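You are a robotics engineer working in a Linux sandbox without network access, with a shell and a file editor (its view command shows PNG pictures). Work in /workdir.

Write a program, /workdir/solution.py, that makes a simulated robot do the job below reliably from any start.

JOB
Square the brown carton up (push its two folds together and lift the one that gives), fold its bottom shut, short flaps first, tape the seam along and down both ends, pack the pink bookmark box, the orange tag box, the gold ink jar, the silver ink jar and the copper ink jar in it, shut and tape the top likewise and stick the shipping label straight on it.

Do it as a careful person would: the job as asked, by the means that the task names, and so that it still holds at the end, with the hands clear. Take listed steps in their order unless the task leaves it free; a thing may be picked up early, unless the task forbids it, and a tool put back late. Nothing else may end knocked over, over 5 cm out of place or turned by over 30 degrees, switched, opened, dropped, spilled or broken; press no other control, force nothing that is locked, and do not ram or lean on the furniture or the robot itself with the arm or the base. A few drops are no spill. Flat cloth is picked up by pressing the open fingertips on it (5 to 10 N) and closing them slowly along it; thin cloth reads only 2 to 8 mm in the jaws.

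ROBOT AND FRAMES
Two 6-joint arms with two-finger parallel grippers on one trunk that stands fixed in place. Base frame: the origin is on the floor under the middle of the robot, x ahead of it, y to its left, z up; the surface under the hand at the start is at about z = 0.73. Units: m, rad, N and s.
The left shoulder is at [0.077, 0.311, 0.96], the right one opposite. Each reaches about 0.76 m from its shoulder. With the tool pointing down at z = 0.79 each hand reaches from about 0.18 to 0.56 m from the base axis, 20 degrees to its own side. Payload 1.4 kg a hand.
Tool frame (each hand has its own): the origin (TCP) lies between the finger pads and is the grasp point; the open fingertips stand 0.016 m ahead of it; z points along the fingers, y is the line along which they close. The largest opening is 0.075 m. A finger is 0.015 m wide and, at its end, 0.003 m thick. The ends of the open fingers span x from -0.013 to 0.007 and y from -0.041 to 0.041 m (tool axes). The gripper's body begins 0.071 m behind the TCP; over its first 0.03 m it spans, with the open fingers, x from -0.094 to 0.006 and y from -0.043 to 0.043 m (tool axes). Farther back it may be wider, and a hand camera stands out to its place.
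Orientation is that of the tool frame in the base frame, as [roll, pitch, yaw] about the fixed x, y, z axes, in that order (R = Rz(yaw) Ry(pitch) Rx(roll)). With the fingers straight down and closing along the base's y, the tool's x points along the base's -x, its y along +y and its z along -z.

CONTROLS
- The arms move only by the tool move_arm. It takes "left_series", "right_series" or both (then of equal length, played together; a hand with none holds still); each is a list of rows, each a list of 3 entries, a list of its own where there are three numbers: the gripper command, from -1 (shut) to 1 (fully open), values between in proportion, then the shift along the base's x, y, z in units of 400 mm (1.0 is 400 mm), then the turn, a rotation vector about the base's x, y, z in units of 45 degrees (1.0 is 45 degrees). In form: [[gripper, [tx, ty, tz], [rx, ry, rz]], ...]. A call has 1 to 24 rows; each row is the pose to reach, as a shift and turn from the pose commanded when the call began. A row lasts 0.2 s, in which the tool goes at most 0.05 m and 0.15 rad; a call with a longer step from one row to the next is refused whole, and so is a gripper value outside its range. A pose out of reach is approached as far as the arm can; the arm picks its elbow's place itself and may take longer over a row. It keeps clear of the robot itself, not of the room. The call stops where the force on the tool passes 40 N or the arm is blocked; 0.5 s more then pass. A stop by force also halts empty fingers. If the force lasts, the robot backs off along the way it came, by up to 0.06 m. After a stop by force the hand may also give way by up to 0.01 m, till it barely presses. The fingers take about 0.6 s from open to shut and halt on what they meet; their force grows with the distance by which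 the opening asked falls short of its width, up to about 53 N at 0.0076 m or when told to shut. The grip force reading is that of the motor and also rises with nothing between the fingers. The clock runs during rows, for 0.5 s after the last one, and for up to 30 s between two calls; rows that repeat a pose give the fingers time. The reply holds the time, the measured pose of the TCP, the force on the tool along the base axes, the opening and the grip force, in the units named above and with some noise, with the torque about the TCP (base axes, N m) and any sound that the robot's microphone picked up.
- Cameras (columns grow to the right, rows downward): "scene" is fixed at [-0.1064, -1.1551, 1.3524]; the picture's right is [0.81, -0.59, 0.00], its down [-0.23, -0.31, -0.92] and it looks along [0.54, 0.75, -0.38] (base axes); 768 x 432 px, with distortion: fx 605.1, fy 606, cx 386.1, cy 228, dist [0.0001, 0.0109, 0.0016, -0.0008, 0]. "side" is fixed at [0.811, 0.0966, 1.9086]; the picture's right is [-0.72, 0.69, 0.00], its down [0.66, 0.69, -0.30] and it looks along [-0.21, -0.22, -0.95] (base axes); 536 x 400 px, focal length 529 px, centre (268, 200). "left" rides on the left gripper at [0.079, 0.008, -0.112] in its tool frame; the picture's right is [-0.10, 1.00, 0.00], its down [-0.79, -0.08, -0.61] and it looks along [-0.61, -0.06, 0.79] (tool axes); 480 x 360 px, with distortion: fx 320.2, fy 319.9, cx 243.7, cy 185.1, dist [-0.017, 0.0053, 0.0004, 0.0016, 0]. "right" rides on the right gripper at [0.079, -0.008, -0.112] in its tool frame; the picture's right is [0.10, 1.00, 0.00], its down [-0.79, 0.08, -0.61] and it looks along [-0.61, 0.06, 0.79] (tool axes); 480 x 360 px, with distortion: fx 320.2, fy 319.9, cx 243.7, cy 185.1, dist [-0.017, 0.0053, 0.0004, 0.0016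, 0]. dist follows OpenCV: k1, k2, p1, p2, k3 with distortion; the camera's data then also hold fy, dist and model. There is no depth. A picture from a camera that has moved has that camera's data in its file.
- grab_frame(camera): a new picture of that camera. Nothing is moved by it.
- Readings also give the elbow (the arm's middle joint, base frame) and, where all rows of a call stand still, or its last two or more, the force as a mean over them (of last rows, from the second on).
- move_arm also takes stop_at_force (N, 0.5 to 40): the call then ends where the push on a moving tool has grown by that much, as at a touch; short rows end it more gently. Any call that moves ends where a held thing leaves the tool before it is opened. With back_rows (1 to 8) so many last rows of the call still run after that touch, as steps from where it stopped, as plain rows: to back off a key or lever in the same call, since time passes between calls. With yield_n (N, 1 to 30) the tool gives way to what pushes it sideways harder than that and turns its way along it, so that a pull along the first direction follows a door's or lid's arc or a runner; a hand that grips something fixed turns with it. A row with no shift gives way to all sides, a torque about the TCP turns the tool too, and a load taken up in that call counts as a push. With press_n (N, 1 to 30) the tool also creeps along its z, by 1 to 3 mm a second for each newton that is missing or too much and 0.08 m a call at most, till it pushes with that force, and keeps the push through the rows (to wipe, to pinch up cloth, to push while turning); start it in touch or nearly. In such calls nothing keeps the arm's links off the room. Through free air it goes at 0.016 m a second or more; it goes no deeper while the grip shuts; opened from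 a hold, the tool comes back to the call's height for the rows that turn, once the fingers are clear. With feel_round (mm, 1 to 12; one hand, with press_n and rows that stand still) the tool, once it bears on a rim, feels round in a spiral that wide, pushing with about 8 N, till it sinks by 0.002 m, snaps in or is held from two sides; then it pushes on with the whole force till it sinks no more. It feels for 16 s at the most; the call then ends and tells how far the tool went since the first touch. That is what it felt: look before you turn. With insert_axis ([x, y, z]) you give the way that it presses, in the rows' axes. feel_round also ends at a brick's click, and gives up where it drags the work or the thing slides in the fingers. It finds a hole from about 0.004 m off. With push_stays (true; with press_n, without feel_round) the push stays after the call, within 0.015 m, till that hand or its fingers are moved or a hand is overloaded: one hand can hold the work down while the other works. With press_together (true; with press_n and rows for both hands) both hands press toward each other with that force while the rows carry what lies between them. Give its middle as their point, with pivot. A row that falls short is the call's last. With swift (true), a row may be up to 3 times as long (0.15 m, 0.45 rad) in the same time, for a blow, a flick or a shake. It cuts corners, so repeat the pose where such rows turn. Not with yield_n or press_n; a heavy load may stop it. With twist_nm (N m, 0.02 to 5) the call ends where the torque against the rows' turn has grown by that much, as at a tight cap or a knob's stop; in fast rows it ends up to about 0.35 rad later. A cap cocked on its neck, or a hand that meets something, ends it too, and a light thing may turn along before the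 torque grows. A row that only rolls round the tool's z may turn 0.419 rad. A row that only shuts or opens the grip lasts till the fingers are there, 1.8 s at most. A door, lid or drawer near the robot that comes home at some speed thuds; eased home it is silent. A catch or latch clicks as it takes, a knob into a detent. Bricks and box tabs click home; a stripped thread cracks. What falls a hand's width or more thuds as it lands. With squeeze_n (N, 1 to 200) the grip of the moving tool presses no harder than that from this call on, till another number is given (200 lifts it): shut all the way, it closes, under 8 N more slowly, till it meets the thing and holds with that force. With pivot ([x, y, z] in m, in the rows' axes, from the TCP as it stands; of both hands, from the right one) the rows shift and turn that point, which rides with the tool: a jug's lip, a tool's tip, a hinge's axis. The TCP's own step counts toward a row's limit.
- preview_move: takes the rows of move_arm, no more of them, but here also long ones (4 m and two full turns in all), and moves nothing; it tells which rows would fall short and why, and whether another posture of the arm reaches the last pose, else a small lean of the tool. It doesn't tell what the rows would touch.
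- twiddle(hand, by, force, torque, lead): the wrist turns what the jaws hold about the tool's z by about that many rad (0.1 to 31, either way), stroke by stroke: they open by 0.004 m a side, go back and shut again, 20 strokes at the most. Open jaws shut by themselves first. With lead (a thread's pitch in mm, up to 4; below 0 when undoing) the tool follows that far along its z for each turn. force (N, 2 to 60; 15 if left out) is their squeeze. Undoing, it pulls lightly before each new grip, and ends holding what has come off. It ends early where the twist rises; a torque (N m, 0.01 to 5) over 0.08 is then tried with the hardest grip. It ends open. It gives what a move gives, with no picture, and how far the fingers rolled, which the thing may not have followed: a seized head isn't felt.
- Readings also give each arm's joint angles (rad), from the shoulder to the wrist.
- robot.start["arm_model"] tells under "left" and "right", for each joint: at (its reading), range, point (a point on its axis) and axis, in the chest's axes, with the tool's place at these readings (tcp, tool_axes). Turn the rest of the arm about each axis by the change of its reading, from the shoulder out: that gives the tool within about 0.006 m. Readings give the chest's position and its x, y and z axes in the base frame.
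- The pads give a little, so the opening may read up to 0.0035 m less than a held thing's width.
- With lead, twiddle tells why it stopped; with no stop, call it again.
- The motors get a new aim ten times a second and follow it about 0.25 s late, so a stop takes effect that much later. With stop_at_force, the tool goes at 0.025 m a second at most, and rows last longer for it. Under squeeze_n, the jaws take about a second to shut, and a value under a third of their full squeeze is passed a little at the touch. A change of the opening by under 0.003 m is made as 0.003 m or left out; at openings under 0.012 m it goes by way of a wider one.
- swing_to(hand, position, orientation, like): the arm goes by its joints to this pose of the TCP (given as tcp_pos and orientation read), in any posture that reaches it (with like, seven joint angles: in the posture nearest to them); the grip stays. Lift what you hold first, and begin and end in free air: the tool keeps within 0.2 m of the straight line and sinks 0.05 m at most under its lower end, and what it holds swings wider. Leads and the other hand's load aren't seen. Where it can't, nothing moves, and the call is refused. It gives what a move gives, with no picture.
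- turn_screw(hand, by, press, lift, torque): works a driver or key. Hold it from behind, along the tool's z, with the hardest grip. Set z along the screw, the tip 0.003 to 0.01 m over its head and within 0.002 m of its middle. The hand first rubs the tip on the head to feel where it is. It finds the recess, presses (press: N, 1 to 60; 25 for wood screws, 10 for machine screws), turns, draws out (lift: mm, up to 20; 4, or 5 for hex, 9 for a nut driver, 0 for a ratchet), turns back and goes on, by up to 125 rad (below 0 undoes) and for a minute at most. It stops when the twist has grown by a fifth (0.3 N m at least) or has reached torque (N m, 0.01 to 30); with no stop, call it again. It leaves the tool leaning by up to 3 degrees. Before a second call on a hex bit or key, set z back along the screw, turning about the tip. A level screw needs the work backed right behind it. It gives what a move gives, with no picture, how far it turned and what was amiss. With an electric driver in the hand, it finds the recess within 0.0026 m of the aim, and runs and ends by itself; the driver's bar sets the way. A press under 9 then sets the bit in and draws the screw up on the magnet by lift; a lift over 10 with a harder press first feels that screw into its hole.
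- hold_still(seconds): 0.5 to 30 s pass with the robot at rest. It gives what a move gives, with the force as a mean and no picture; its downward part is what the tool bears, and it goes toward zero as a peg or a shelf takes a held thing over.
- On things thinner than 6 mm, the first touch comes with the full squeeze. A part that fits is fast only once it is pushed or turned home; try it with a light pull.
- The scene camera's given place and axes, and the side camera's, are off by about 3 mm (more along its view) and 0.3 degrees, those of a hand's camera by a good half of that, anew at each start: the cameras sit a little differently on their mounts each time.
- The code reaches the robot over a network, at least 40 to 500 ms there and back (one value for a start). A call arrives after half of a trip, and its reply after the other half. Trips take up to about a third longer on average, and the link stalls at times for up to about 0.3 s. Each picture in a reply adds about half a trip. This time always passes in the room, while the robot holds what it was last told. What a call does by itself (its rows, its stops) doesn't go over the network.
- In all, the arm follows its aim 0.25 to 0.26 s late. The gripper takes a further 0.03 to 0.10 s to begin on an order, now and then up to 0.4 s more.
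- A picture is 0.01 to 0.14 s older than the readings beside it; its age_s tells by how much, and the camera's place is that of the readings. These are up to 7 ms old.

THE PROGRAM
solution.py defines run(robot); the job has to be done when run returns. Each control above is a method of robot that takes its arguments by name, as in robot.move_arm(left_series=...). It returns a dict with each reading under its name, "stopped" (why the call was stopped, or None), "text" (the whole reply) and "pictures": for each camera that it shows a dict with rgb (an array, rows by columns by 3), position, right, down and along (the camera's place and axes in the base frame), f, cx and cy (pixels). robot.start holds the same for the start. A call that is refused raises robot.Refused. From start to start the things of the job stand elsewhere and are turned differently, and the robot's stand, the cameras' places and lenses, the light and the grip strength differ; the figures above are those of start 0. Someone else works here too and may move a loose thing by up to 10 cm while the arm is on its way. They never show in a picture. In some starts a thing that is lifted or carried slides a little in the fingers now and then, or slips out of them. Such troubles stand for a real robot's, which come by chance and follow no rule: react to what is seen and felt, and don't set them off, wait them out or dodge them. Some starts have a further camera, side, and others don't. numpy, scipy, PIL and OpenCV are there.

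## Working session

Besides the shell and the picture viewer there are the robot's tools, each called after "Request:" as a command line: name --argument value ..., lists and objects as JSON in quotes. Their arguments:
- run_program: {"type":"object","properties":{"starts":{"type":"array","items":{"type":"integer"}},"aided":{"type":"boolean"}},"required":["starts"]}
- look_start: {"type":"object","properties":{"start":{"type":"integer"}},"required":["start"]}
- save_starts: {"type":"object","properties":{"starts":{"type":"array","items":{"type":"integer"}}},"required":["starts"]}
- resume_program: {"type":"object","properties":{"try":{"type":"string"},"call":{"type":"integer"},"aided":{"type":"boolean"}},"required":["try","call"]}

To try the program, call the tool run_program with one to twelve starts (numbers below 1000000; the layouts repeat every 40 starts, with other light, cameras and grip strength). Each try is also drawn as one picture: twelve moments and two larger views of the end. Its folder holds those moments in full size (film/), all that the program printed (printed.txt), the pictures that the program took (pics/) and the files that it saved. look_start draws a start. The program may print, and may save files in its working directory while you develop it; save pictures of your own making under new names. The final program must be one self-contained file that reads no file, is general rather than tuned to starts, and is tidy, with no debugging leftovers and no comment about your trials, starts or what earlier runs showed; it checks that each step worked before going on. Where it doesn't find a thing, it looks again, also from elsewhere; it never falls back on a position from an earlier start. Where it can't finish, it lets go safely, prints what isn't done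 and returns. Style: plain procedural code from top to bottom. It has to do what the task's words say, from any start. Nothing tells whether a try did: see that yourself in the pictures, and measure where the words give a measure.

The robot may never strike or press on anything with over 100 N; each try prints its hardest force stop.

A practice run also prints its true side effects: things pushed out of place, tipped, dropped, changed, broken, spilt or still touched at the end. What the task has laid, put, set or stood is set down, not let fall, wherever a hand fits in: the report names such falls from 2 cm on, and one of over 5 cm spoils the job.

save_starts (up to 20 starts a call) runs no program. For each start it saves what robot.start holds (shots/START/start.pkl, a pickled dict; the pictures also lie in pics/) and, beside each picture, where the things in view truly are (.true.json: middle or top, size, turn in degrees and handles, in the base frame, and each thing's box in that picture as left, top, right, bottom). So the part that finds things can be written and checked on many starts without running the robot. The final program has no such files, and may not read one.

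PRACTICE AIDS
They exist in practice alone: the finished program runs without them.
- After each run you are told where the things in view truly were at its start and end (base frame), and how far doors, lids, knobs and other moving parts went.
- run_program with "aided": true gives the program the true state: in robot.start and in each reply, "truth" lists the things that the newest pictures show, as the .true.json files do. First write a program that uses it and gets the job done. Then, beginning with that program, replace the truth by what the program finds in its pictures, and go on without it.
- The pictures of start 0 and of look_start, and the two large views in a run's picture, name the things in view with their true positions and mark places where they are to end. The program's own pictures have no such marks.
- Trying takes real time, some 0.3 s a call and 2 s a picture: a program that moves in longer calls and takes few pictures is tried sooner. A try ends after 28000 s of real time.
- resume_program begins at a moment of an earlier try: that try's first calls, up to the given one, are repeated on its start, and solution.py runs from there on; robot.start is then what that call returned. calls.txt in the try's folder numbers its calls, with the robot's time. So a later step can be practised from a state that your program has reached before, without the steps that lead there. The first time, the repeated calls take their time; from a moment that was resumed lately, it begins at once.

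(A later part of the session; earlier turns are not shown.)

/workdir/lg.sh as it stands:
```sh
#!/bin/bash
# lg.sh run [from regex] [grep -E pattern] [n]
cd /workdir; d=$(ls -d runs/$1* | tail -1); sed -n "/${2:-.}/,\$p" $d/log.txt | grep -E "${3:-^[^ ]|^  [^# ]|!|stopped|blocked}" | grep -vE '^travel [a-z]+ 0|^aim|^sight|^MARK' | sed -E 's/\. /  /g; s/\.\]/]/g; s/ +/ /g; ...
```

Request:
resume_program --try "072_start77" --call 125 --aided true

```text
start 77: the program ran to its end; ended at 534 s after 149 calls; force stops 0; side effects: none; picture: runs/073_start77/film.png
truly, at the start (base frame, m): brown carton middle [0.46, -0.155, 0.732], turned -90.0 degrees; pink bookmark box middle [0.385, 0.105, 0.746], turned -90.0 degrees; brown carton inside top [0.415, -0.155, 0.808], turned -90.0 degrees; orange tag box middle [0.47, 0.105, 0.75], turned -90.0 degrees; gold ink jar middle [0.548, 0.169, 0.754], turned -90.0 degrees; silver ink jar middle [0.548, 0.105, 0.754], turned -90.0 degrees; copper ink jar middle [0.548, 0.041, 0.754], turned -90.0 degrees; shipping label middle [0.677, 0.04, 0.805], turned -90.0 degrees; brown carton front bottom flap middle [0.371, -0.155, 0.732], turned to 0.0 degrees (shut 90.0, open 0.0); brown carton left bottom flap middle [0.375, -0.12, 0.738], turned to 0.0 degrees (shut 90.0, open 0.0); brown carton back bottom flap middle [0.371, -0.305, 0.741], turned to 0.0 degrees (shut 90.0, open 0.0); brown carton left wall middle [0.46, -0.12, 0.738], turned to 2.0 degrees (shut 90.0, open 0.0); brown carton right bottom flap middle [0.375, -0.34, 0.734], turned to -0.0 degrees (shut 90.0, open 0.0); brown carton back wall middle [0.46, -0.305, 0.741], turned to 178.0 degrees (shut 90.0, open 0.0); brown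 carton right wall middle [0.46, -0.34, 0.734], turned to 2.0 degrees (shut 90.0, open 0.0); brown carton left top flap middle [0.545, -0.12, 0.738], turned to 0.0 degrees (shut 90.0, open 0.0)
truly, at the end (base frame, m): brown carton middle [0.447, -0.211, 0.856], turned 177.0 degrees; pink bookmark box middle [0.385, 0.105, 0.746], turned -90.0 degrees; brown carton inside top [0.443, -0.287, 0.901], turned 177.0 degrees; orange tag box middle [0.47, 0.105, 0.75], turned -90.0 degrees; gold ink jar middle [0.548, 0.169, 0.754], turned -90.0 degrees; silver ink jar middle [0.548, 0.105, 0.754], turned -90.0 degrees; copper ink jar middle [0.548, 0.041, 0.754], turned -90.0 degrees; shipping label middle [0.677, 0.04, 0.805], turned -90.0 degrees; brown carton back bottom flap middle [0.434, -0.364, 0.945], turned to -1.1 degrees (shut 90.0, open 0.0); brown carton right bottom flap middle [0.362, -0.285, 0.921], turned to 62.3 degrees (shut 90.0, open 0.0); brown carton back wall middle [0.434, -0.364, 0.856], turned to 92.2 degrees (shut 90.0, open 0.0); brown carton right wall middle [0.329, -0.282, 0.856], turned to 87.8 degrees (shut 90.0, open 0.0); brown carton left bottom flap middle [0.52, -0.29, 0.924], turned to 57.8 degrees (shut 90.0, open 0.0); brown carton front bottom flap middle [0.446, -0.211, 0.945], turned to 0.7 degrees (shut 90.0, open 0.0); brown carton back top flap middle [0.434, -0.363, 0.768], turned to 1.5 degrees (shut 90.0, open 0.0); brown carton right top flap middle [0.329, -0.282, 0.772], turned to 1.2 degrees (shut 90.0, open 0.0)
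truly, parts that move: brown carton front bottom flap turns from 90 (shut) to 0 (open) degrees: 0 at the start, -3.4 to 11.1 on the way, 0.7 at the end; brown carton left bottom flap turns from 90 (shut) to 0 (open) degrees: 0 at the start, -4.4 to 100.6 on the way, 57.8 at the end; brown carton back bottom flap turns from 90 (shut) to 0 (open) degrees: 0 at the start, -2.7 to 5.3 on the way, -1.1 at the end; brown carton left wall turns from 90 (shut) to 0 (open) degrees: 2 at the start, 2 to 135 on the way, 87.8 at the end; brown carton right bottom flap turns from 90 (shut) to 0 (open) degrees: -0 at the start, -5.2 to 121.7 on the way, 62.3 at the end; brown carton back wall turns from 90 (shut) to 0 (open) degrees: 178 at the start, 45 to 178 on the way, 92.2 at the end; brown carton right wall turns from 90 (shut) to 0 (open) degrees: 2 at the start, 2 to 135 on the way, 87.8 at the end; brown carton left top flap turns from 90 (shut) to 0 (open) degrees: 0 at the start, 0 to 0 on the way, 0 at the end
While shutting and taping the bottom: the left arm finds no free way.
While shutting and taping the bottom: the left arm finds no free way.
Not done: shutting and taping the bottom; turning the carton over; packing the pink bookmark box; packing the orange tag box; packing the gold ink jar; packing the silver ink jar; packing the copper ink jar; shutting and taping the top; sticking the label on; putting the tape gun back.
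```

```bash
cd /workdir && ls && ./lg.sh 073_start77 'STEP shut' | cut -c1-220 | head -120
```

```text
__pycache__
cl.sh
exp
last.sh
lg.sh
m.sh
mk.sh
old
pics
r.sh
runs
shots
solution.py
src
start0
tools
v
STEP shutting and taping the bottom 125 273.2
shift gun cost 0.2 [-0.93 0 -0.37]
 fit gun [0.5629 -0.5367 9.5365] found 0.64 doubt 1.9 [('right', 436)] ERR -5 2 -0
 fit gun [0.4499 -0.5647 45.1106] found 0.67 doubt 2.0 [('right', 383)] ERR -4 -1 -1
 see #141 0 ['sc', 'le'] found 0.90 [444 -204 857] yaw -44 open 79 [4 -2 -1 2 1 1 3 1] ERR [-8 -0 1] rot [-0 -0 -0] open 1 flaps [0 0 1 -1 0 0 1 0]
tuck 3 cost 3.6 [0 0 0 0 0 0 1 4 1 1 0 1 2 0]
 see #158 0 ['sc', 'le'] found 0.89 [456 -200 857] yaw -41 open 87 [3 0 -2 76 2 1 2 1] ERR [-5 2 1] rot [-0 -0 0] open -1 flaps [0 0 -2 62 1 0 1 0]
tuck 1 cost 1.5 [1 0 0 0 0 0 1 1 1 1 1 1 1 0]
 see #181 0 ['sc', 'le'] found 0.84 [445 -199 857] yaw -42 open 90 [2 98 -4 76 3 1 3 1] ERR [-6 -0 1] rot [-0 -0 -2] open 2 flaps [-2 100 -1 62 1 0 1 2]
tuck 0 cost 0.0 [0 0 0 0 0 0 0 0 0 0 0 0 0]
travel left -0.001 [0.004 0.02 ]
 #189 l [414 -126 972] e [6 -5 31] F [0 1 2] w14.5/7 stopped in row 3 (left hand): the arm was blocked; the commanded pose 
 #191 l [413 -125 961] e [6 -2 26] F [-1 2 2] w19.0/6 stopped in row 2 (left hand): the arm was blocked (hand on something o
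 see #203 0 ['sc'] found 0.74 [446 -240 857] yaw -26 open 90 [86 90 -4 90 3 3 -1 1] ERR [-1 9 1] rot [-0 0 -2] open 2 flaps [-1 58 -1 89 -1 0 1 1]
bear right cost 18.5
 see #210 0 ['sc'] found 0.69 [440 -253 857] yaw -29 open 90 [90 90 -4 90 3 1 -0 1] ERR [-12 -1 1] rot [-0 0 -5] open 2 flaps [-0 92 -1 62 -1 0 1 1]
tuck 2 cost 469.8 [470 36 36 1 0 0 0 0 0 0 0 0 0]
travel left -0.025 [0.086 0.004]
TROUBLE 211 the left arm finds no free way
STEP shutting and taping the bottom 217 430.9
 see #218 0 ['sc'] found 0.60 [438 -255 857] yaw -29 open 90 [69 96 -8 120 3 1 1 1] ERR [-14 -2 1] rot [0 -0 -6] open 2 flaps [-0 58 -1 62 -1 0 0 1]
 see #219 1 ['sc', 'si'] found 0.85 [447 -247 857] yaw -24 open 88 [2 56 0 76 2 1 1 1] ERR [-4 6 1] rot [0 -0 -1] open 1 flaps [-0 58 -1 62 -1 0 0 1]
tuck 1 cost 1.2 [0 0 0 0 0 0 0 0 0 0 0 0 0 1]
 see #236 0 ['sc'] found 0.75 [439 -244 857] yaw -25 open 90 [1 98 -3 76 2 2 -1 1] ERR [-1 9 1] rot [0 0 -2] open 2 flaps [-1 95 -1 62 -1 0 1 1]
tuck 0 cost 0.1 [0 0 0 0 0 0 0 0 0 0 0 0 0]
 #247 l [385 -178 956] e [5 5 20] F [-1 2 2] w21.4/11 stopped in row 2 (left hand): the arm was blocked; the commanded pose 
 see #260 0 ['sc', 'ri'] found 0.64 [437 -282 857] yaw -3 open 90 [86 90 -4 90 -1 1 2 2] ERR [-3 6 0] rot [-0 0 -0] open 2 flaps [2 58 -1 107 -1 0 1 1]
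bear right cost 0.4
 ! left hand out of reach, approached as far as the arm can: row 3 (row 3: the arm would meet the other arm; short by 0.019 m and 0.0 rad)
 see #267 0 ['sc'] found 0.75 [440 -277 857] yaw -2 open 89 [90 90 -2 90 -2 1 2 2] ERR [0 10 1] rot [-0 0 0] open 2 flaps [1 74 -1 62 -1 0 1 1]
tuck 2 cost inf [inf inf inf inf inf inf inf inf inf inf inf inf inf]
travel left -0.103 [0.004 0.012]
TROUBLE 268 the left arm finds no free way
 ! right hand out of reach, approached as far as the arm can: row 5 (row 5: the arm would meet the other arm; short by 0.018 m and 0.017 rad)
 ! left hand out of reach, approached as far as the arm can: row 1 (row 1: the arm would meet the other arm; short by 0.016 m and 0.017 rad)
```

```bash
cd /workdir && cat src/base.py
```

```text
import numpy as np
import cv2
from scipy.ndimage import map_coordinates
from scipy.optimize import least_squares
from scipy.spatial.transform import Rotation

S = {}
HANDS = ('left', 'right')
OTHER = {'left': 'right', 'right': 'left'}
EX, EY, EZ = np.eye(3)
TABLE = 0.73
LOW = np.array([-2.58, -1.535, 0.035, -1.535, -1.535, -2.059])
HIGH = np.array([2.58, 2.059, 3.05, 1.535, 1.535, 2.059])
DRAG = np.radians([0.42, 1.0, 1.0, 1.0, 1.1, 0.85])
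STIFF = np.array([80.0, 80.0, 80.0, 10.0, 10.0, 10.0])
TIP = np.array([0.001, 0.0, 0.016])
TIP_CORNERS = np.array([[x, y, 0.016] for x in (-0.004, 0.007) for y in (-0.002, 0.002)])


class Trouble(Exception):
    pass


# ---------------------------------------------------------------- geometry

def vec(*a):
    return np.array(a, float)


def unit(v):
    v = np.asarray(v, float)
    return v / np.linalg.norm(v)


def heading(deg):
    return vec(np.cos(np.radians(deg)), np.sin(np.radians(deg)), 0)


def bearing(v):
    return np.degrees(np.arctan2(v[1], v[0]))


def wrap(deg, period=360):
    return (deg + period / 2) % period - period / 2


def from_rotvec(v):
    a = np.sqrt(v[0] * v[0] + v[1] * v[1] + v[2] * v[2])
    if a < 1e-12:
        return np.eye(3)
    K = np.array([[0, -v[2], v[1]], [v[2], 0, -v[0]], [-v[1], v[0], 0]]) / a
    return np.eye(3) + np.sin(a) * K + (1 - np.cos(a)) * K @ K


def rot(axis, deg):
    return from_rotvec(unit(axis) * np.radians(deg))


def turns(axis, a):
    """Rotations about base axis number axis, for an array of angles."""
    M, i, j = np.zeros(np.shape(a) + (3, 3)), (axis + 1) % 3, (axis + 2) % 3
    M[..., axis, axis] = 1
    M[..., i, i] = M[..., j, j] = np.cos(a)
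    M[..., j, i], M[..., i, j] = np.sin(a), -np.sin(a)
    return M


def rotvec(R):
    return Rotation.from_matrix(R).as_rotvec()


def cross(a, b):
    return vec(a[1] * b[2] - a[2] * b[1], a[2] * b[0] - a[0] * b[2], a[0] * b[1] - a[1] * b[0])


def frame(z, x):
    z = unit(z)
    x = unit(np.asarray(x, float) - z * np.dot(x, z))
    return np.stack([x, cross(z, x), z], 1)


def between(a, b, t):
    return a[0] + (b[0] - a[0]) * t, from_rotvec(rotvec(b[1] @ a[1].T) * t) @ a[1]


def shifted(a, by):
    return a[0] + by, a[1]


def within(outer, inner):
    return outer[0] + outer[1] @ inner[0], outer[1] @ inner[1]


def tip_at(p, R, tip=TIP):
    return np.asarray(p, float) - R @ tip, R


def touching(p, R, into):
    """The tool pose whose shut fingertips just meet a surface at p, pressing along into."""
    lead = ((TIP_CORNERS - TIP) @ (into @ R)[..., None]).max(-2)
    return p - lead * into - R @ TIP, R


# ---------------------------------------------------------------- the arms' model

def shoulder(hand):
    return vec(0.06, 0.3 if hand == 'left' else -0.3, 0.96)


def links(hand, q):
    """Elbow, wrist and tool pose of the nominal arm at these joint angles."""
    turn, upper, lower = turns(2, q[..., 0]), q[..., 1, None], q[..., 1, None] + q[..., 2, None] - 0.2402
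    ahead = turn[..., 0]
    elbow = shoulder(hand) + (0.02 + 0.264 * np.sin(upper)) * ahead + 0.264 * np.cos(upper) * EZ
    wrist = elbow + 0.2522 * (np.sin(lower) * ahead + np.cos(lower) * EZ)
    link = turn @ turns(1, q[..., 1] + q[..., 2] + q[..., 3] - np.pi / 2)
    R = (link @ turns(2, q[..., 4]) @ turns(0, q[..., 5]))[..., ::-1] * vec(-1, 1, 1)
    return elbow, wrist, wrist + 0.074 * link[..., 0] + 0.1663 * R[..., 2] + 0.044 * R[..., 0], R


def forward(hand, q):
    return links(hand, q)[2:]


def inverse(hand, p, R):
    """The joint angles of the nominal arm for a tool pose; the elbow comes out beyond straight where it is too far."""
    x, z = R[..., 0], R[..., 2]
    w = p - 0.1663 * z - 0.044 * x - shoulder(hand)
    q1 = np.arctan2(w[..., 1], w[..., 0])
    turn = turns(2, q1)
    q5 = np.arcsin(np.clip((z * turn[..., 1]).sum(-1), -1, 1))
    pitch = (np.arctan2(-z[..., 2], (z * turn[..., 0]).sum(-1)) + 2) % (2 * np.pi) - 2
    link = turn @ turns(1, pitch) @ turns(2, q5)
    q6 = np.arctan2((x * link[..., 1]).sum(-1), -(x * link[..., 2]).sum(-1))
    r, h = np.hypot(w[..., 0], w[..., 1]) - 0.02 - 0.074 * np.cos(pitch), w[..., 2] + 0.074 * np.sin(pitch)
    c = (r * r + h * h - 0.264 ** 2 - 0.2522 ** 2) / (2 * 0.264 * 0.2522)
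    bend = np.where(c < 1, np.arccos(np.clip(c, -1, 1)), 1 - c)
    q2 = np.arctan2(r, h) - np.arctan2(0.2522 * np.sin(bend), 0.264 + 0.2522 * np.cos(bend))
    q3 = bend + 0.2402
    return np.stack([q1, q2, q3, pitch - (q2 + q3 - np.pi / 2), q5, q6], -1)


def true_pose(hand, q, fault=None):
    """Where the tool really is at these joint readings, given the arm's joint offsets and the shift and tilt of its base."""
    fault = S['fault'][hand] if fault is None else fault
    p, R = forward(hand, q + fault[:6])
    B = from_rotvec(vec(fault[9], fault[10], 0))
    return shoulder(hand) + (p - shoulder(hand)) @ B.T + fault[6:9], B @ R


def joints(hand, p, R):
    """The joint readings that bring the tool to a true pose."""
    fault = S['fault'][hand]
    B = from_rotvec(vec(-fault[9], -fault[10], 0))
    return inverse(hand, shoulder(hand) + (p - fault[6:9] - shoulder(hand)) @ B.T, B @ R) - fault[:6]


def strain(hand, q, force, point):
    """How far the soft joints must be led for a point of the tool to push with this force."""
    p, R = forward(hand, q + np.vstack([np.zeros(6), np.eye(6) * 1e-4]))
    tips = p + R @ point
    return (tips[1:] - tips[0]) @ force / 1e-4 / STIFF


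def slack(q):
    """How far the joints stay from their ends (rad); below 0 they are out of range."""
    return np.minimum(np.minimum(q - LOW, HIGH - q).min(-1), q[..., 2] - 0.45)


def room(hand, p, R):
    return slack(joints(hand, p, R))


def read_pose(hand, reply=None):
    r = reply or S['last']
    return vec(*r[hand + '_tcp_pos']), Rotation.from_euler('xyz', r[hand + '_orientation']).as_matrix()


def read_joints(hand):
    return inverse(hand, *read_pose(hand))


def pose(hand):
    return true_pose(hand, read_joints(hand))


def goal(hand):
    return true_pose(hand, S['want'][hand])


def tip(hand):
    p, R = pose(hand)
    return p + R @ S['point'][hand]


def width(hand):
    return S['last'][hand + '_gripper_width']


# ---------------------------------------------------------------- moving

def begin(robot):
    S.update(robot=robot, last=robot.start, things={}, at={}, maybe=[], taken={}, packed=[], heard='', cast={}, nudge={}, fixed=[name for name in robot.start['pictures'] if name not in HANDS])
    for key in ('aim', 'want'):
        S[key] = {h: read_joints(h) for h in HANDS}
    for key, n in (('fault', 11), ('way', 6), ('trim', 6), ('push', 3), ('load', 4), ('held', (0, 4))):
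        S[key] = {h: np.zeros(n) for h in HANDS}
    S['grip'] = {h: 1.0 for h in HANDS}
    S['point'] = {h: TIP for h in HANDS}


def steps(a, b, step, turn):
    return max(1, int(np.ceil(max(np.linalg.norm(b[0] - a[0]) / step, np.linalg.norm(rotvec(b[1] @ a[1].T)) / turn))))


def play(plan, **options):
    """Runs equally long lists of (joint angles, push) for one hand or both, leading each joint by its friction and load."""
    aims = {}
    for h, path in plan.items():
        if min(slack(q) for q, _ in path) < 0.02:
            raise Trouble('a pose is out of the %s arm\'s reach' % h)
    for h, path in plan.items():
        aims[h] = [forward(h, S['aim'][h])]
        for q, push in path:
            S['way'][h] = np.clip(S['way'][h] + (q - S['want'][h]) / 0.005, -1, 1)
            S['trim'][h] = S['trim'][h] * np.exp(-np.abs(q - S['want'][h]).max() / 0.6)
            lead = DRAG * S['way'][h] + S['trim'][h]
            lead += strain(h, q, push, S['point'][h]) + strain(h, q, S['load'][h][3] * EZ, S['load'][h][:3])
            aims[h].append(forward(h, np.clip(q + lead, np.maximum(LOW + 0.01, vec(-9, -9, 0.3, -9, -9, -9)), HIGH - 0.01)))
            S['want'][h], S['push'][h] = q, push
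    rows = []
    for i in range(len(path)):
        n = max(steps(a[i], a[i + 1], 0.049, 0.147) for a in aims.values())
        rows += [{h: between(a[i], a[i + 1], (k + 1) / n) for h, a in aims.items()} for k in range(n)]
    for i in range(0, len(rows), 24):
        series = {}
        for h in plan:
            p0, R0 = forward(h, S['aim'][h])
            series[h + '_series'] = [[float(S['grip'][h]), ((row[h][0] - p0) / 0.4).tolist(), (rotvec(row[h][1] @ R0.T) / (np.pi / 4)).tolist()]
                                     for row in rows[i:i + 24]]
            S['aim'][h] = inverse(h, *rows[i:i + 24][-1][h])
        reply = S['last'] = S['robot'].move_arm(**series, **options)
        trace(reply, plan)
        S['heard'] += str(reply.get('heard'))
        if reply['stopped'] or 'out of reach' in reply['text']:
            for h in plan:
                S['aim'][h], S['want'][h] = read_joints(h), read_joints(h)
                for key in ('way', 'trim', 'push'):
                    S[key][h] = S[key][h] * 0
            return False
    return True


def move(step=0.03, turn=0.12, rest=1, options=None, **ways):
    """Moves one hand or both along straight lines through lists of (place, axes) or (place, axes, push); two lists go together."""
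    count, plan = max(len(w) for w in ways.values()), {h: [] for h in ways}
    for h, way in ways.items():
        way = [goal(h) + (S['push'][h],)] + list(way) + [way[-1]] * (count - len(way))
        for i in range(count):
            way[i + 1] = (tuple(way[i + 1]) + way[i][2:])[:3]
        ways[h] = way
    for i in range(count):
        n = max(max(steps(w[i], w[i + 1], step, turn), int(np.ceil(np.linalg.norm(w[i + 1][2] - w[i][2]) / 2))) for w in ways.values())
        for h, w in ways.items():
            plan[h] += [(joints(h, *between(w[i], w[i + 1], t)), w[i][2] + (w[i + 1][2] - w[i][2]) * t) for t in np.arange(1, n + 1) / n]
    return play({h: path + path[-1:] * rest for h, path in plan.items()}, **(options or {}))


def go(hand, *poses, **kw):
    return move(**{hand: poses}, **kw)


def must(done, what):
    if not done:
        raise Trouble(what)


def push(**forces):
    return move(**{h: [goal(h) + (f,)] for h, f in forces.items()})


def stay(*hands, rows=2, **options):
    return play({h: [(S['want'][h], S['push'][h])] * rows for h in hands}, **options)


def settle(*hands, tol=0.0015, tries=3):
    """Leads the joints of hands in free air on till they stand where they are wanted."""
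    for _ in range(tries):
        off = [h for h in hands if np.linalg.norm(tip(h) - goal(h)[0] - goal(h)[1] @ S['point'][h]) > tol]
        if not off:
            return
        for h in off:
            miss = S['want'][h] - read_joints(h)
            miss[np.abs(miss) < 0.002] = 0
            way = S['way'][h]
            S['trim'][h] = np.clip(S['trim'][h] + 0.8 * miss * np.abs(way), -0.12, 0.12)
            S['way'][h] = np.where(miss == 0, way, np.sign(miss) * np.where(way * miss > 0, 1, 0.7))
        stay(*off)


def open_to(hand, opening):
    """Sets the opening that the fingers take with the next move."""
    S['grip'][hand] = np.clip(opening / 0.0375 - 1, -1, 1)


def grip(hand, opening, rows=3, **options):
    open_to(hand, opening)
    stay(hand, rows=rows, **options)
    return width(hand)


# ---------------------------------------------------------------- planning

def box(middle, axes, half):
    return np.asarray(middle, float), axes, np.asarray(half, float)


def obstacles(*but):
    """The table, the robot's trunk and the known things as boxes, without those named."""
    fixed = [box([0.7, 0, TABLE - 0.2], np.eye(3), [0.55, 2, 0.2]), box([-0.12, 0, 0.59], np.eye(3), [0.3, 0.42, 0.3]),
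             box([-0.19, 0, 0.9], np.eye(3), [0.3, 0.35, 0.1])]
    return fixed + [b for name, boxes in S['things'].items() if name not in but for b in boxes]


def hand_shape(hand, opening=None):
    """Balls that cover a hand and what it holds: tool x, y, z, radius and the gap that each should keep."""
    half = ((S['grip'][hand] + 1) * 0.0375 if opening is None else opening) / 2
    balls = []
    for d in np.arange(0.012, 0.088, 0.005):
        thick = 0.002 + 0.176 * d + 0.18 * max(0, d - 0.025)
        balls += [[x, y, 0.016 - d, 0, 0.13 * d] for x in (0.007, -0.004 - 0.9 * d) for y in (-half - thick, half + thick)]
    balls += [[0.002 - 0.45 * d, side * (half + 0.36 * d - 0.012), 0.016 - d, 0.01, 0.008] for d in (0.05, 0.072) for side in (-1, 1)]
    balls += [[x, y, -0.086, 0.016, 0.012] for x in (-0.08, -0.056, -0.032, -0.008) for y in (-0.03, 0, 0.03)]
    balls += [[0.079, 0, -0.115, 0.02, 0.012], [0.05, 0, -0.125, 0.01, 0.012], [0.02, 0, -0.13, 0.012, 0.012]]
    balls += [[-0.044, 0, z, 0.036, 0.015] for z in (-0.125, -0.166, -0.2)]
    return np.vstack([balls, np.c_[S['held'][hand], np.full(len(S['held'][hand]), 0.012)]])


def arm_balls(hand, q, shape):
    """The middles of the balls of a hand and its arm at joint readings q, with their radii and gaps."""
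    p, R = true_pose(hand, q)
    q = q + S['fault'][hand][:6]
    elbow, wrist = links(hand, q)[:2]
    link = turns(2, q[..., 0]) @ turns(1, q[..., 1] + q[..., 2] + q[..., 3] - np.pi / 2)
    motor = [wrist + link @ vec(x, 0, z) for x, z in ((0.074, 0.052), (0.074, 0.084), (0.035, 0.03))]
    arm = np.stack(motor + [wrist + (elbow - wrist) * t for t in (0, 0.25, 0.5, 0.75, 1)], -2)
    middles = np.concatenate([p[..., None, :] + shape[:, :3] @ R.swapaxes(-1, -2), arm], -2)
    return middles, np.r_[shape[:, 3], [0.033] * 3, [0.045] * 5], np.r_[shape[:, 4], [0.02] * 8]


def gaps(middles, boxes):
    """The distance of points from the nearest box; below 0 inside."""
    flat, best = middles.reshape(-1, 3).astype(np.float32), np.inf
    for middle, axes, half in boxes:
        d = np.abs(flat @ axes.astype(np.float32) - (middle @ axes).astype(np.float32)) - half.astype(np.float32)
        outside = np.maximum(d, 0)
        best = np.minimum(best, np.sqrt(np.einsum('ij,ij->i', outside, outside)) + np.minimum(np.maximum(np.maximum(d[:, 0], d[:, 1]), d[:, 2]), 0))
    return best.reshape(middles.shape[:-1])


def apart(middles, hand, q):
    """The distance of points from an arm that stands at q."""
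    others, radii, _ = arm_balls(hand, q, hand_shape(hand))
    keep = np.r_[np.arange(0, 64, 7), np.arange(64, len(radii))]
    d = np.sqrt(np.maximum((middles ** 2).sum(-1)[..., None] - 2 * middles @ others[keep].T + (others[keep] ** 2).sum(-1), 0))
    return (d - np.maximum(radii[keep], 0.012)).min(-1)


def give(hand, p, R, force):
    """About how far the soft wrist gives when the tool pushes with a force."""
    lever = p - links(hand, joints(hand, p, R))[1]
    return np.linalg.norm(np.cross(lever, force), axis=-1) * np.linalg.norm(lever, axis=-1) / STIFF[3]


def tool_axes():
    """Orientations of the tool all over the lower half of the sphere."""
    if 'axes' not in S:
        S['axes'] = np.array([rot(heading(az + 90), -tilt) @ frame(-EZ, heading(spin))
                              for tilt in range(0, 91, 10) for az in np.linspace(0, 360, int(24 * np.sin(np.radians(tilt))) + 1, endpoint=False)
                              for spin in range(0, 360, 20)])
    return S['axes']


def pose_costs(hand, p, R, boxes, other=None, opening=None, soft=()):
    """What speaks against each of many tool poses: joints near their ends, boxes and the other arm too near.
    The fingers' ends may touch the soft boxes."""
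    q = joints(hand, p, R)
    free = slack(q)
    cost, ok = np.full(len(q), np.inf), free > 0.08
    if ok.any():
        middles, radii, gap = arm_balls(hand, q[ok], hand_shape(hand, opening))
        d = gaps(middles, boxes)
        if len(soft):
            d[:, 12:] = np.minimum(d[:, 12:], gaps(middles[:, 12:], soft) + 0.003)
        if other is not None:
            d = np.minimum(d, apart(middles, OTHER[hand], other) - 0.01)
        clear = ((d - radii) / gap).min(-1)
        wrist = np.linalg.norm((middles[:, -5] - shoulder(hand))[:, :2], axis=1)
        cost[ok] = (np.maximum(0.45 - free[ok], 0) / 0.25) ** 2 + (np.maximum(0.16 - wrist, 0) / 0.03) ** 2
        cost[ok] += (np.maximum(1.3 - clear, 0) / 0.6) ** 2 + (np.maximum(0.5 - clear, 0) / 0.12) ** 2
    return cost


def touches(at, into, **more):
    """A stage at which the shut fingertips meet a surface."""
    return dict(poses=touching(at, tool_axes(), into), opening=0, **more)


def pinches(at, normal, opening, **more):
    """A stage at which the fingers close along a normal."""
    first = frame(cross(normal, vec(0.3, 0.2, 1)), normal)[:, [1, 0, 2]] * vec(-1, 1, 1)
    R = np.array([rot(normal, a) @ first * flip for a in range(0, 360, 5) for flip in (vec(1, 1, 1), vec(-1, -1, 1))])
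    return dict(poses=(np.tile(at, (len(R), 1)), R), opening=opening, **more)


def plan(hand, stages):
    """Picks a tool pose for each stage, so that the hand keeps clear and turns little.
    A stage holds poses, opening and boxes, and perhaps soft (boxes), other (the other arm's joints),
    off (a shift that the tool must be able to make), turn (which it should follow from the stage before) and force (with which it is to push)."""
    layers = []
    for stage in stages:
        p, R = stage['poses']
        cost = (give(hand, p, R, stage.get('force', np.zeros(3))) / 0.02) ** 2
        for at in [p] + ([p + stage['off']] if 'off' in stage else []):
            cost = cost + pose_costs(hand, at, R, stage['boxes'], stage.get('other'), stage['opening'], stage.get('soft', ()))
        keep = np.argsort(cost)[:500]
        keep = keep[cost[keep] < 60]
        if not len(keep):
            return None, np.inf
        total, came = cost[keep], None
        if layers:
            before, sofar, _ = layers[-1]
            turned = stage.get('turn', np.eye(3)) @ before[1]
            swing = np.arccos(np.clip((R[keep].reshape(-1, 9) @ turned.reshape(-1, 9).T - 1) / 2, -1, 1))
            options = sofar + (swing / 0.5) ** 2 + 0.6 * swing + 100 * (swing > 0.9)
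            came, total = options.argmin(1), total + options.min(1)
        layers.append(((p[keep], R[keep]), total, came))
    k, poses = layers[-1][1].argmin(), []
    cost = layers[-1][1][k]
    for (p, R), _, came in layers[::-1]:
        poses.insert(0, (p[k], R[k]))
        k = k if came is None else came[k]
    return poses, cost


def easiest(hand, ways, boxes, opening=None):
    """Of (extra cost, list of poses), the list that the arm can follow most easily, with its cost."""
    costs = [extra + pose_costs(hand, np.array([p[0] for p in way]), np.array([p[1] for p in way]), boxes, None, opening).max() for extra, way in ways]
    return ways[int(np.argmin(costs))][1], min(costs)


def joint_line(corners, step):
    path = [corners[0][None]]
    for a, b in zip(corners, corners[1:]):
        n = int(np.abs(b - a).max() / step) + 1
        path.append(a + (b - a) * np.arange(1, n + 1)[:, None] / n)
    return np.vstack(path)


def travel(hand, target, boxes=None):
    """Takes a hand by its joints to a pose, on a way that keeps clear of the boxes and of the other arm."""
    boxes, shape = obstacles() if boxes is None else boxes, hand_shape(hand)
    shape = np.vstack([shape, np.r_[TIP, 0.008, 0]])

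    def clearance(q):
        middles, radii, _ = arm_balls(hand, q, shape)
        return (np.minimum(gaps(middles, boxes), apart(middles, OTHER[hand], S['want'][OTHER[hand]]) - 0.01) - radii).min(-1)

    q0, q1 = S['want'][hand], joints(hand, *target)
    ends = np.maximum(clearance(np.array([q0, q1])), 0.004)
    ways, chance = [[q0, q1]], np.random.default_rng(0)
    for k in range(300):
        lift = [vec(0, -chance.uniform(0, 0.25 + k / 300), 0, 0, 0, 0) + chance.normal(0, 0.04 + k / 900, 6) for _ in range(2)]
        t = chance.uniform(0, 0.4, 2) * (k % 2)
        ways.append([q0, q0 + (q1 - q0) * t[0] + lift[0], q1 + (q0 - q1) * t[1] + lift[1], q1])
    best = -np.inf, None
    for way in sorted(ways, key=lambda w: np.abs(np.diff(w, axis=0)).max(1).sum()):
        q = joint_line(way, 0.04)[1:]
        if slack(q).min() < min(0.08, slack(q0), slack(q1)):
            continue
        need = np.minimum(0.03, np.minimum(ends[0] - 0.003 + 0.06 * np.abs(q - q0).max(1), ends[1] - 0.003 + 0.06 * np.abs(q - q1).max(1)))
        best = max(best, ((clearance(q) - need).min(), way), key=lambda b: b[0])
        if best[0] >= 0:
            break
    log('travel', hand, round(best[0], 3), ends.round(3))
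    if best[0] < -0.02:
        raise Trouble('the %s arm finds no free way' % hand)
    if not play({hand: [(q, np.zeros(3)) for q in joint_line(best[1], 0.1)[1:]] + [(q1, np.zeros(3))]}):
        raise Trouble('the %s arm was stopped on its way' % hand)


def let_off(hand):
    """Notes that a hand holds nothing."""
    S['held'][hand], S['load'][hand] = np.zeros((0, 4)), np.zeros(4)
    S['taken'].pop(hand, None)


def withdraw(hand, by):
    """Shifts the fingertips, leaning the tool as far as the arm needs to get there."""
    p, R = goal(hand)
    axis = cross(p - shoulder(hand), EZ)
    poses = [tip_at(p + R @ TIP + by, rot(axis, lean) @ R) for lean in (0, 6, -6, 12, -12, 18, 26, 34)]
    go(hand, max(poses, key=lambda pose: min(room(hand, *pose), 0.15)) + (np.zeros(3),))


def park(hand):
    way = heading(10 if hand == 'left' else -25)
    travel(hand, tip_at(shoulder(hand) + 0.33 * way + 0.03 * EZ, frame(0.5 * way - EZ, -way)))


def camera_mount(hand):
    """The hand camera's place and its axes (right, down, along) in the tool frame."""
    s = 1 if hand == 'left' else -1
    right, along = vec(-0.10 * s, 1, 0), unit(vec(-0.61, -0.06 * s, 0.79))
    right = unit(right - along * (right @ along))
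    return vec(0.079, 0.008 * s, -0.112), np.stack([right, cross(along, right), along], 1)


def aim_camera(hand, target, toward, distance):
    """Brings a hand's camera to look at a target, as nearly along toward as the arm allows."""
    at, axes = camera_mount(hand)
    sight = unit(axes @ vec(0, -0.22, 1))
    R = np.concatenate([tool_axes()] * 3)
    far = distance * np.repeat([1, 0.85, 1.2], len(tool_axes()))
    p = target - far[:, None] * (R @ sight) - R @ at
    cost = pose_costs(hand, p, R, obstacles(), S['want'][OTHER[hand]], 0.075) + 12 * (1 - R @ sight @ unit(toward)) + np.abs(far / distance - 1) * 2
    i = cost.argmin()
    log('aim', hand, cost[i].round(1), (R[i] @ sight).round(2), far[i])
    travel(hand, (p[i], R[i]))
```

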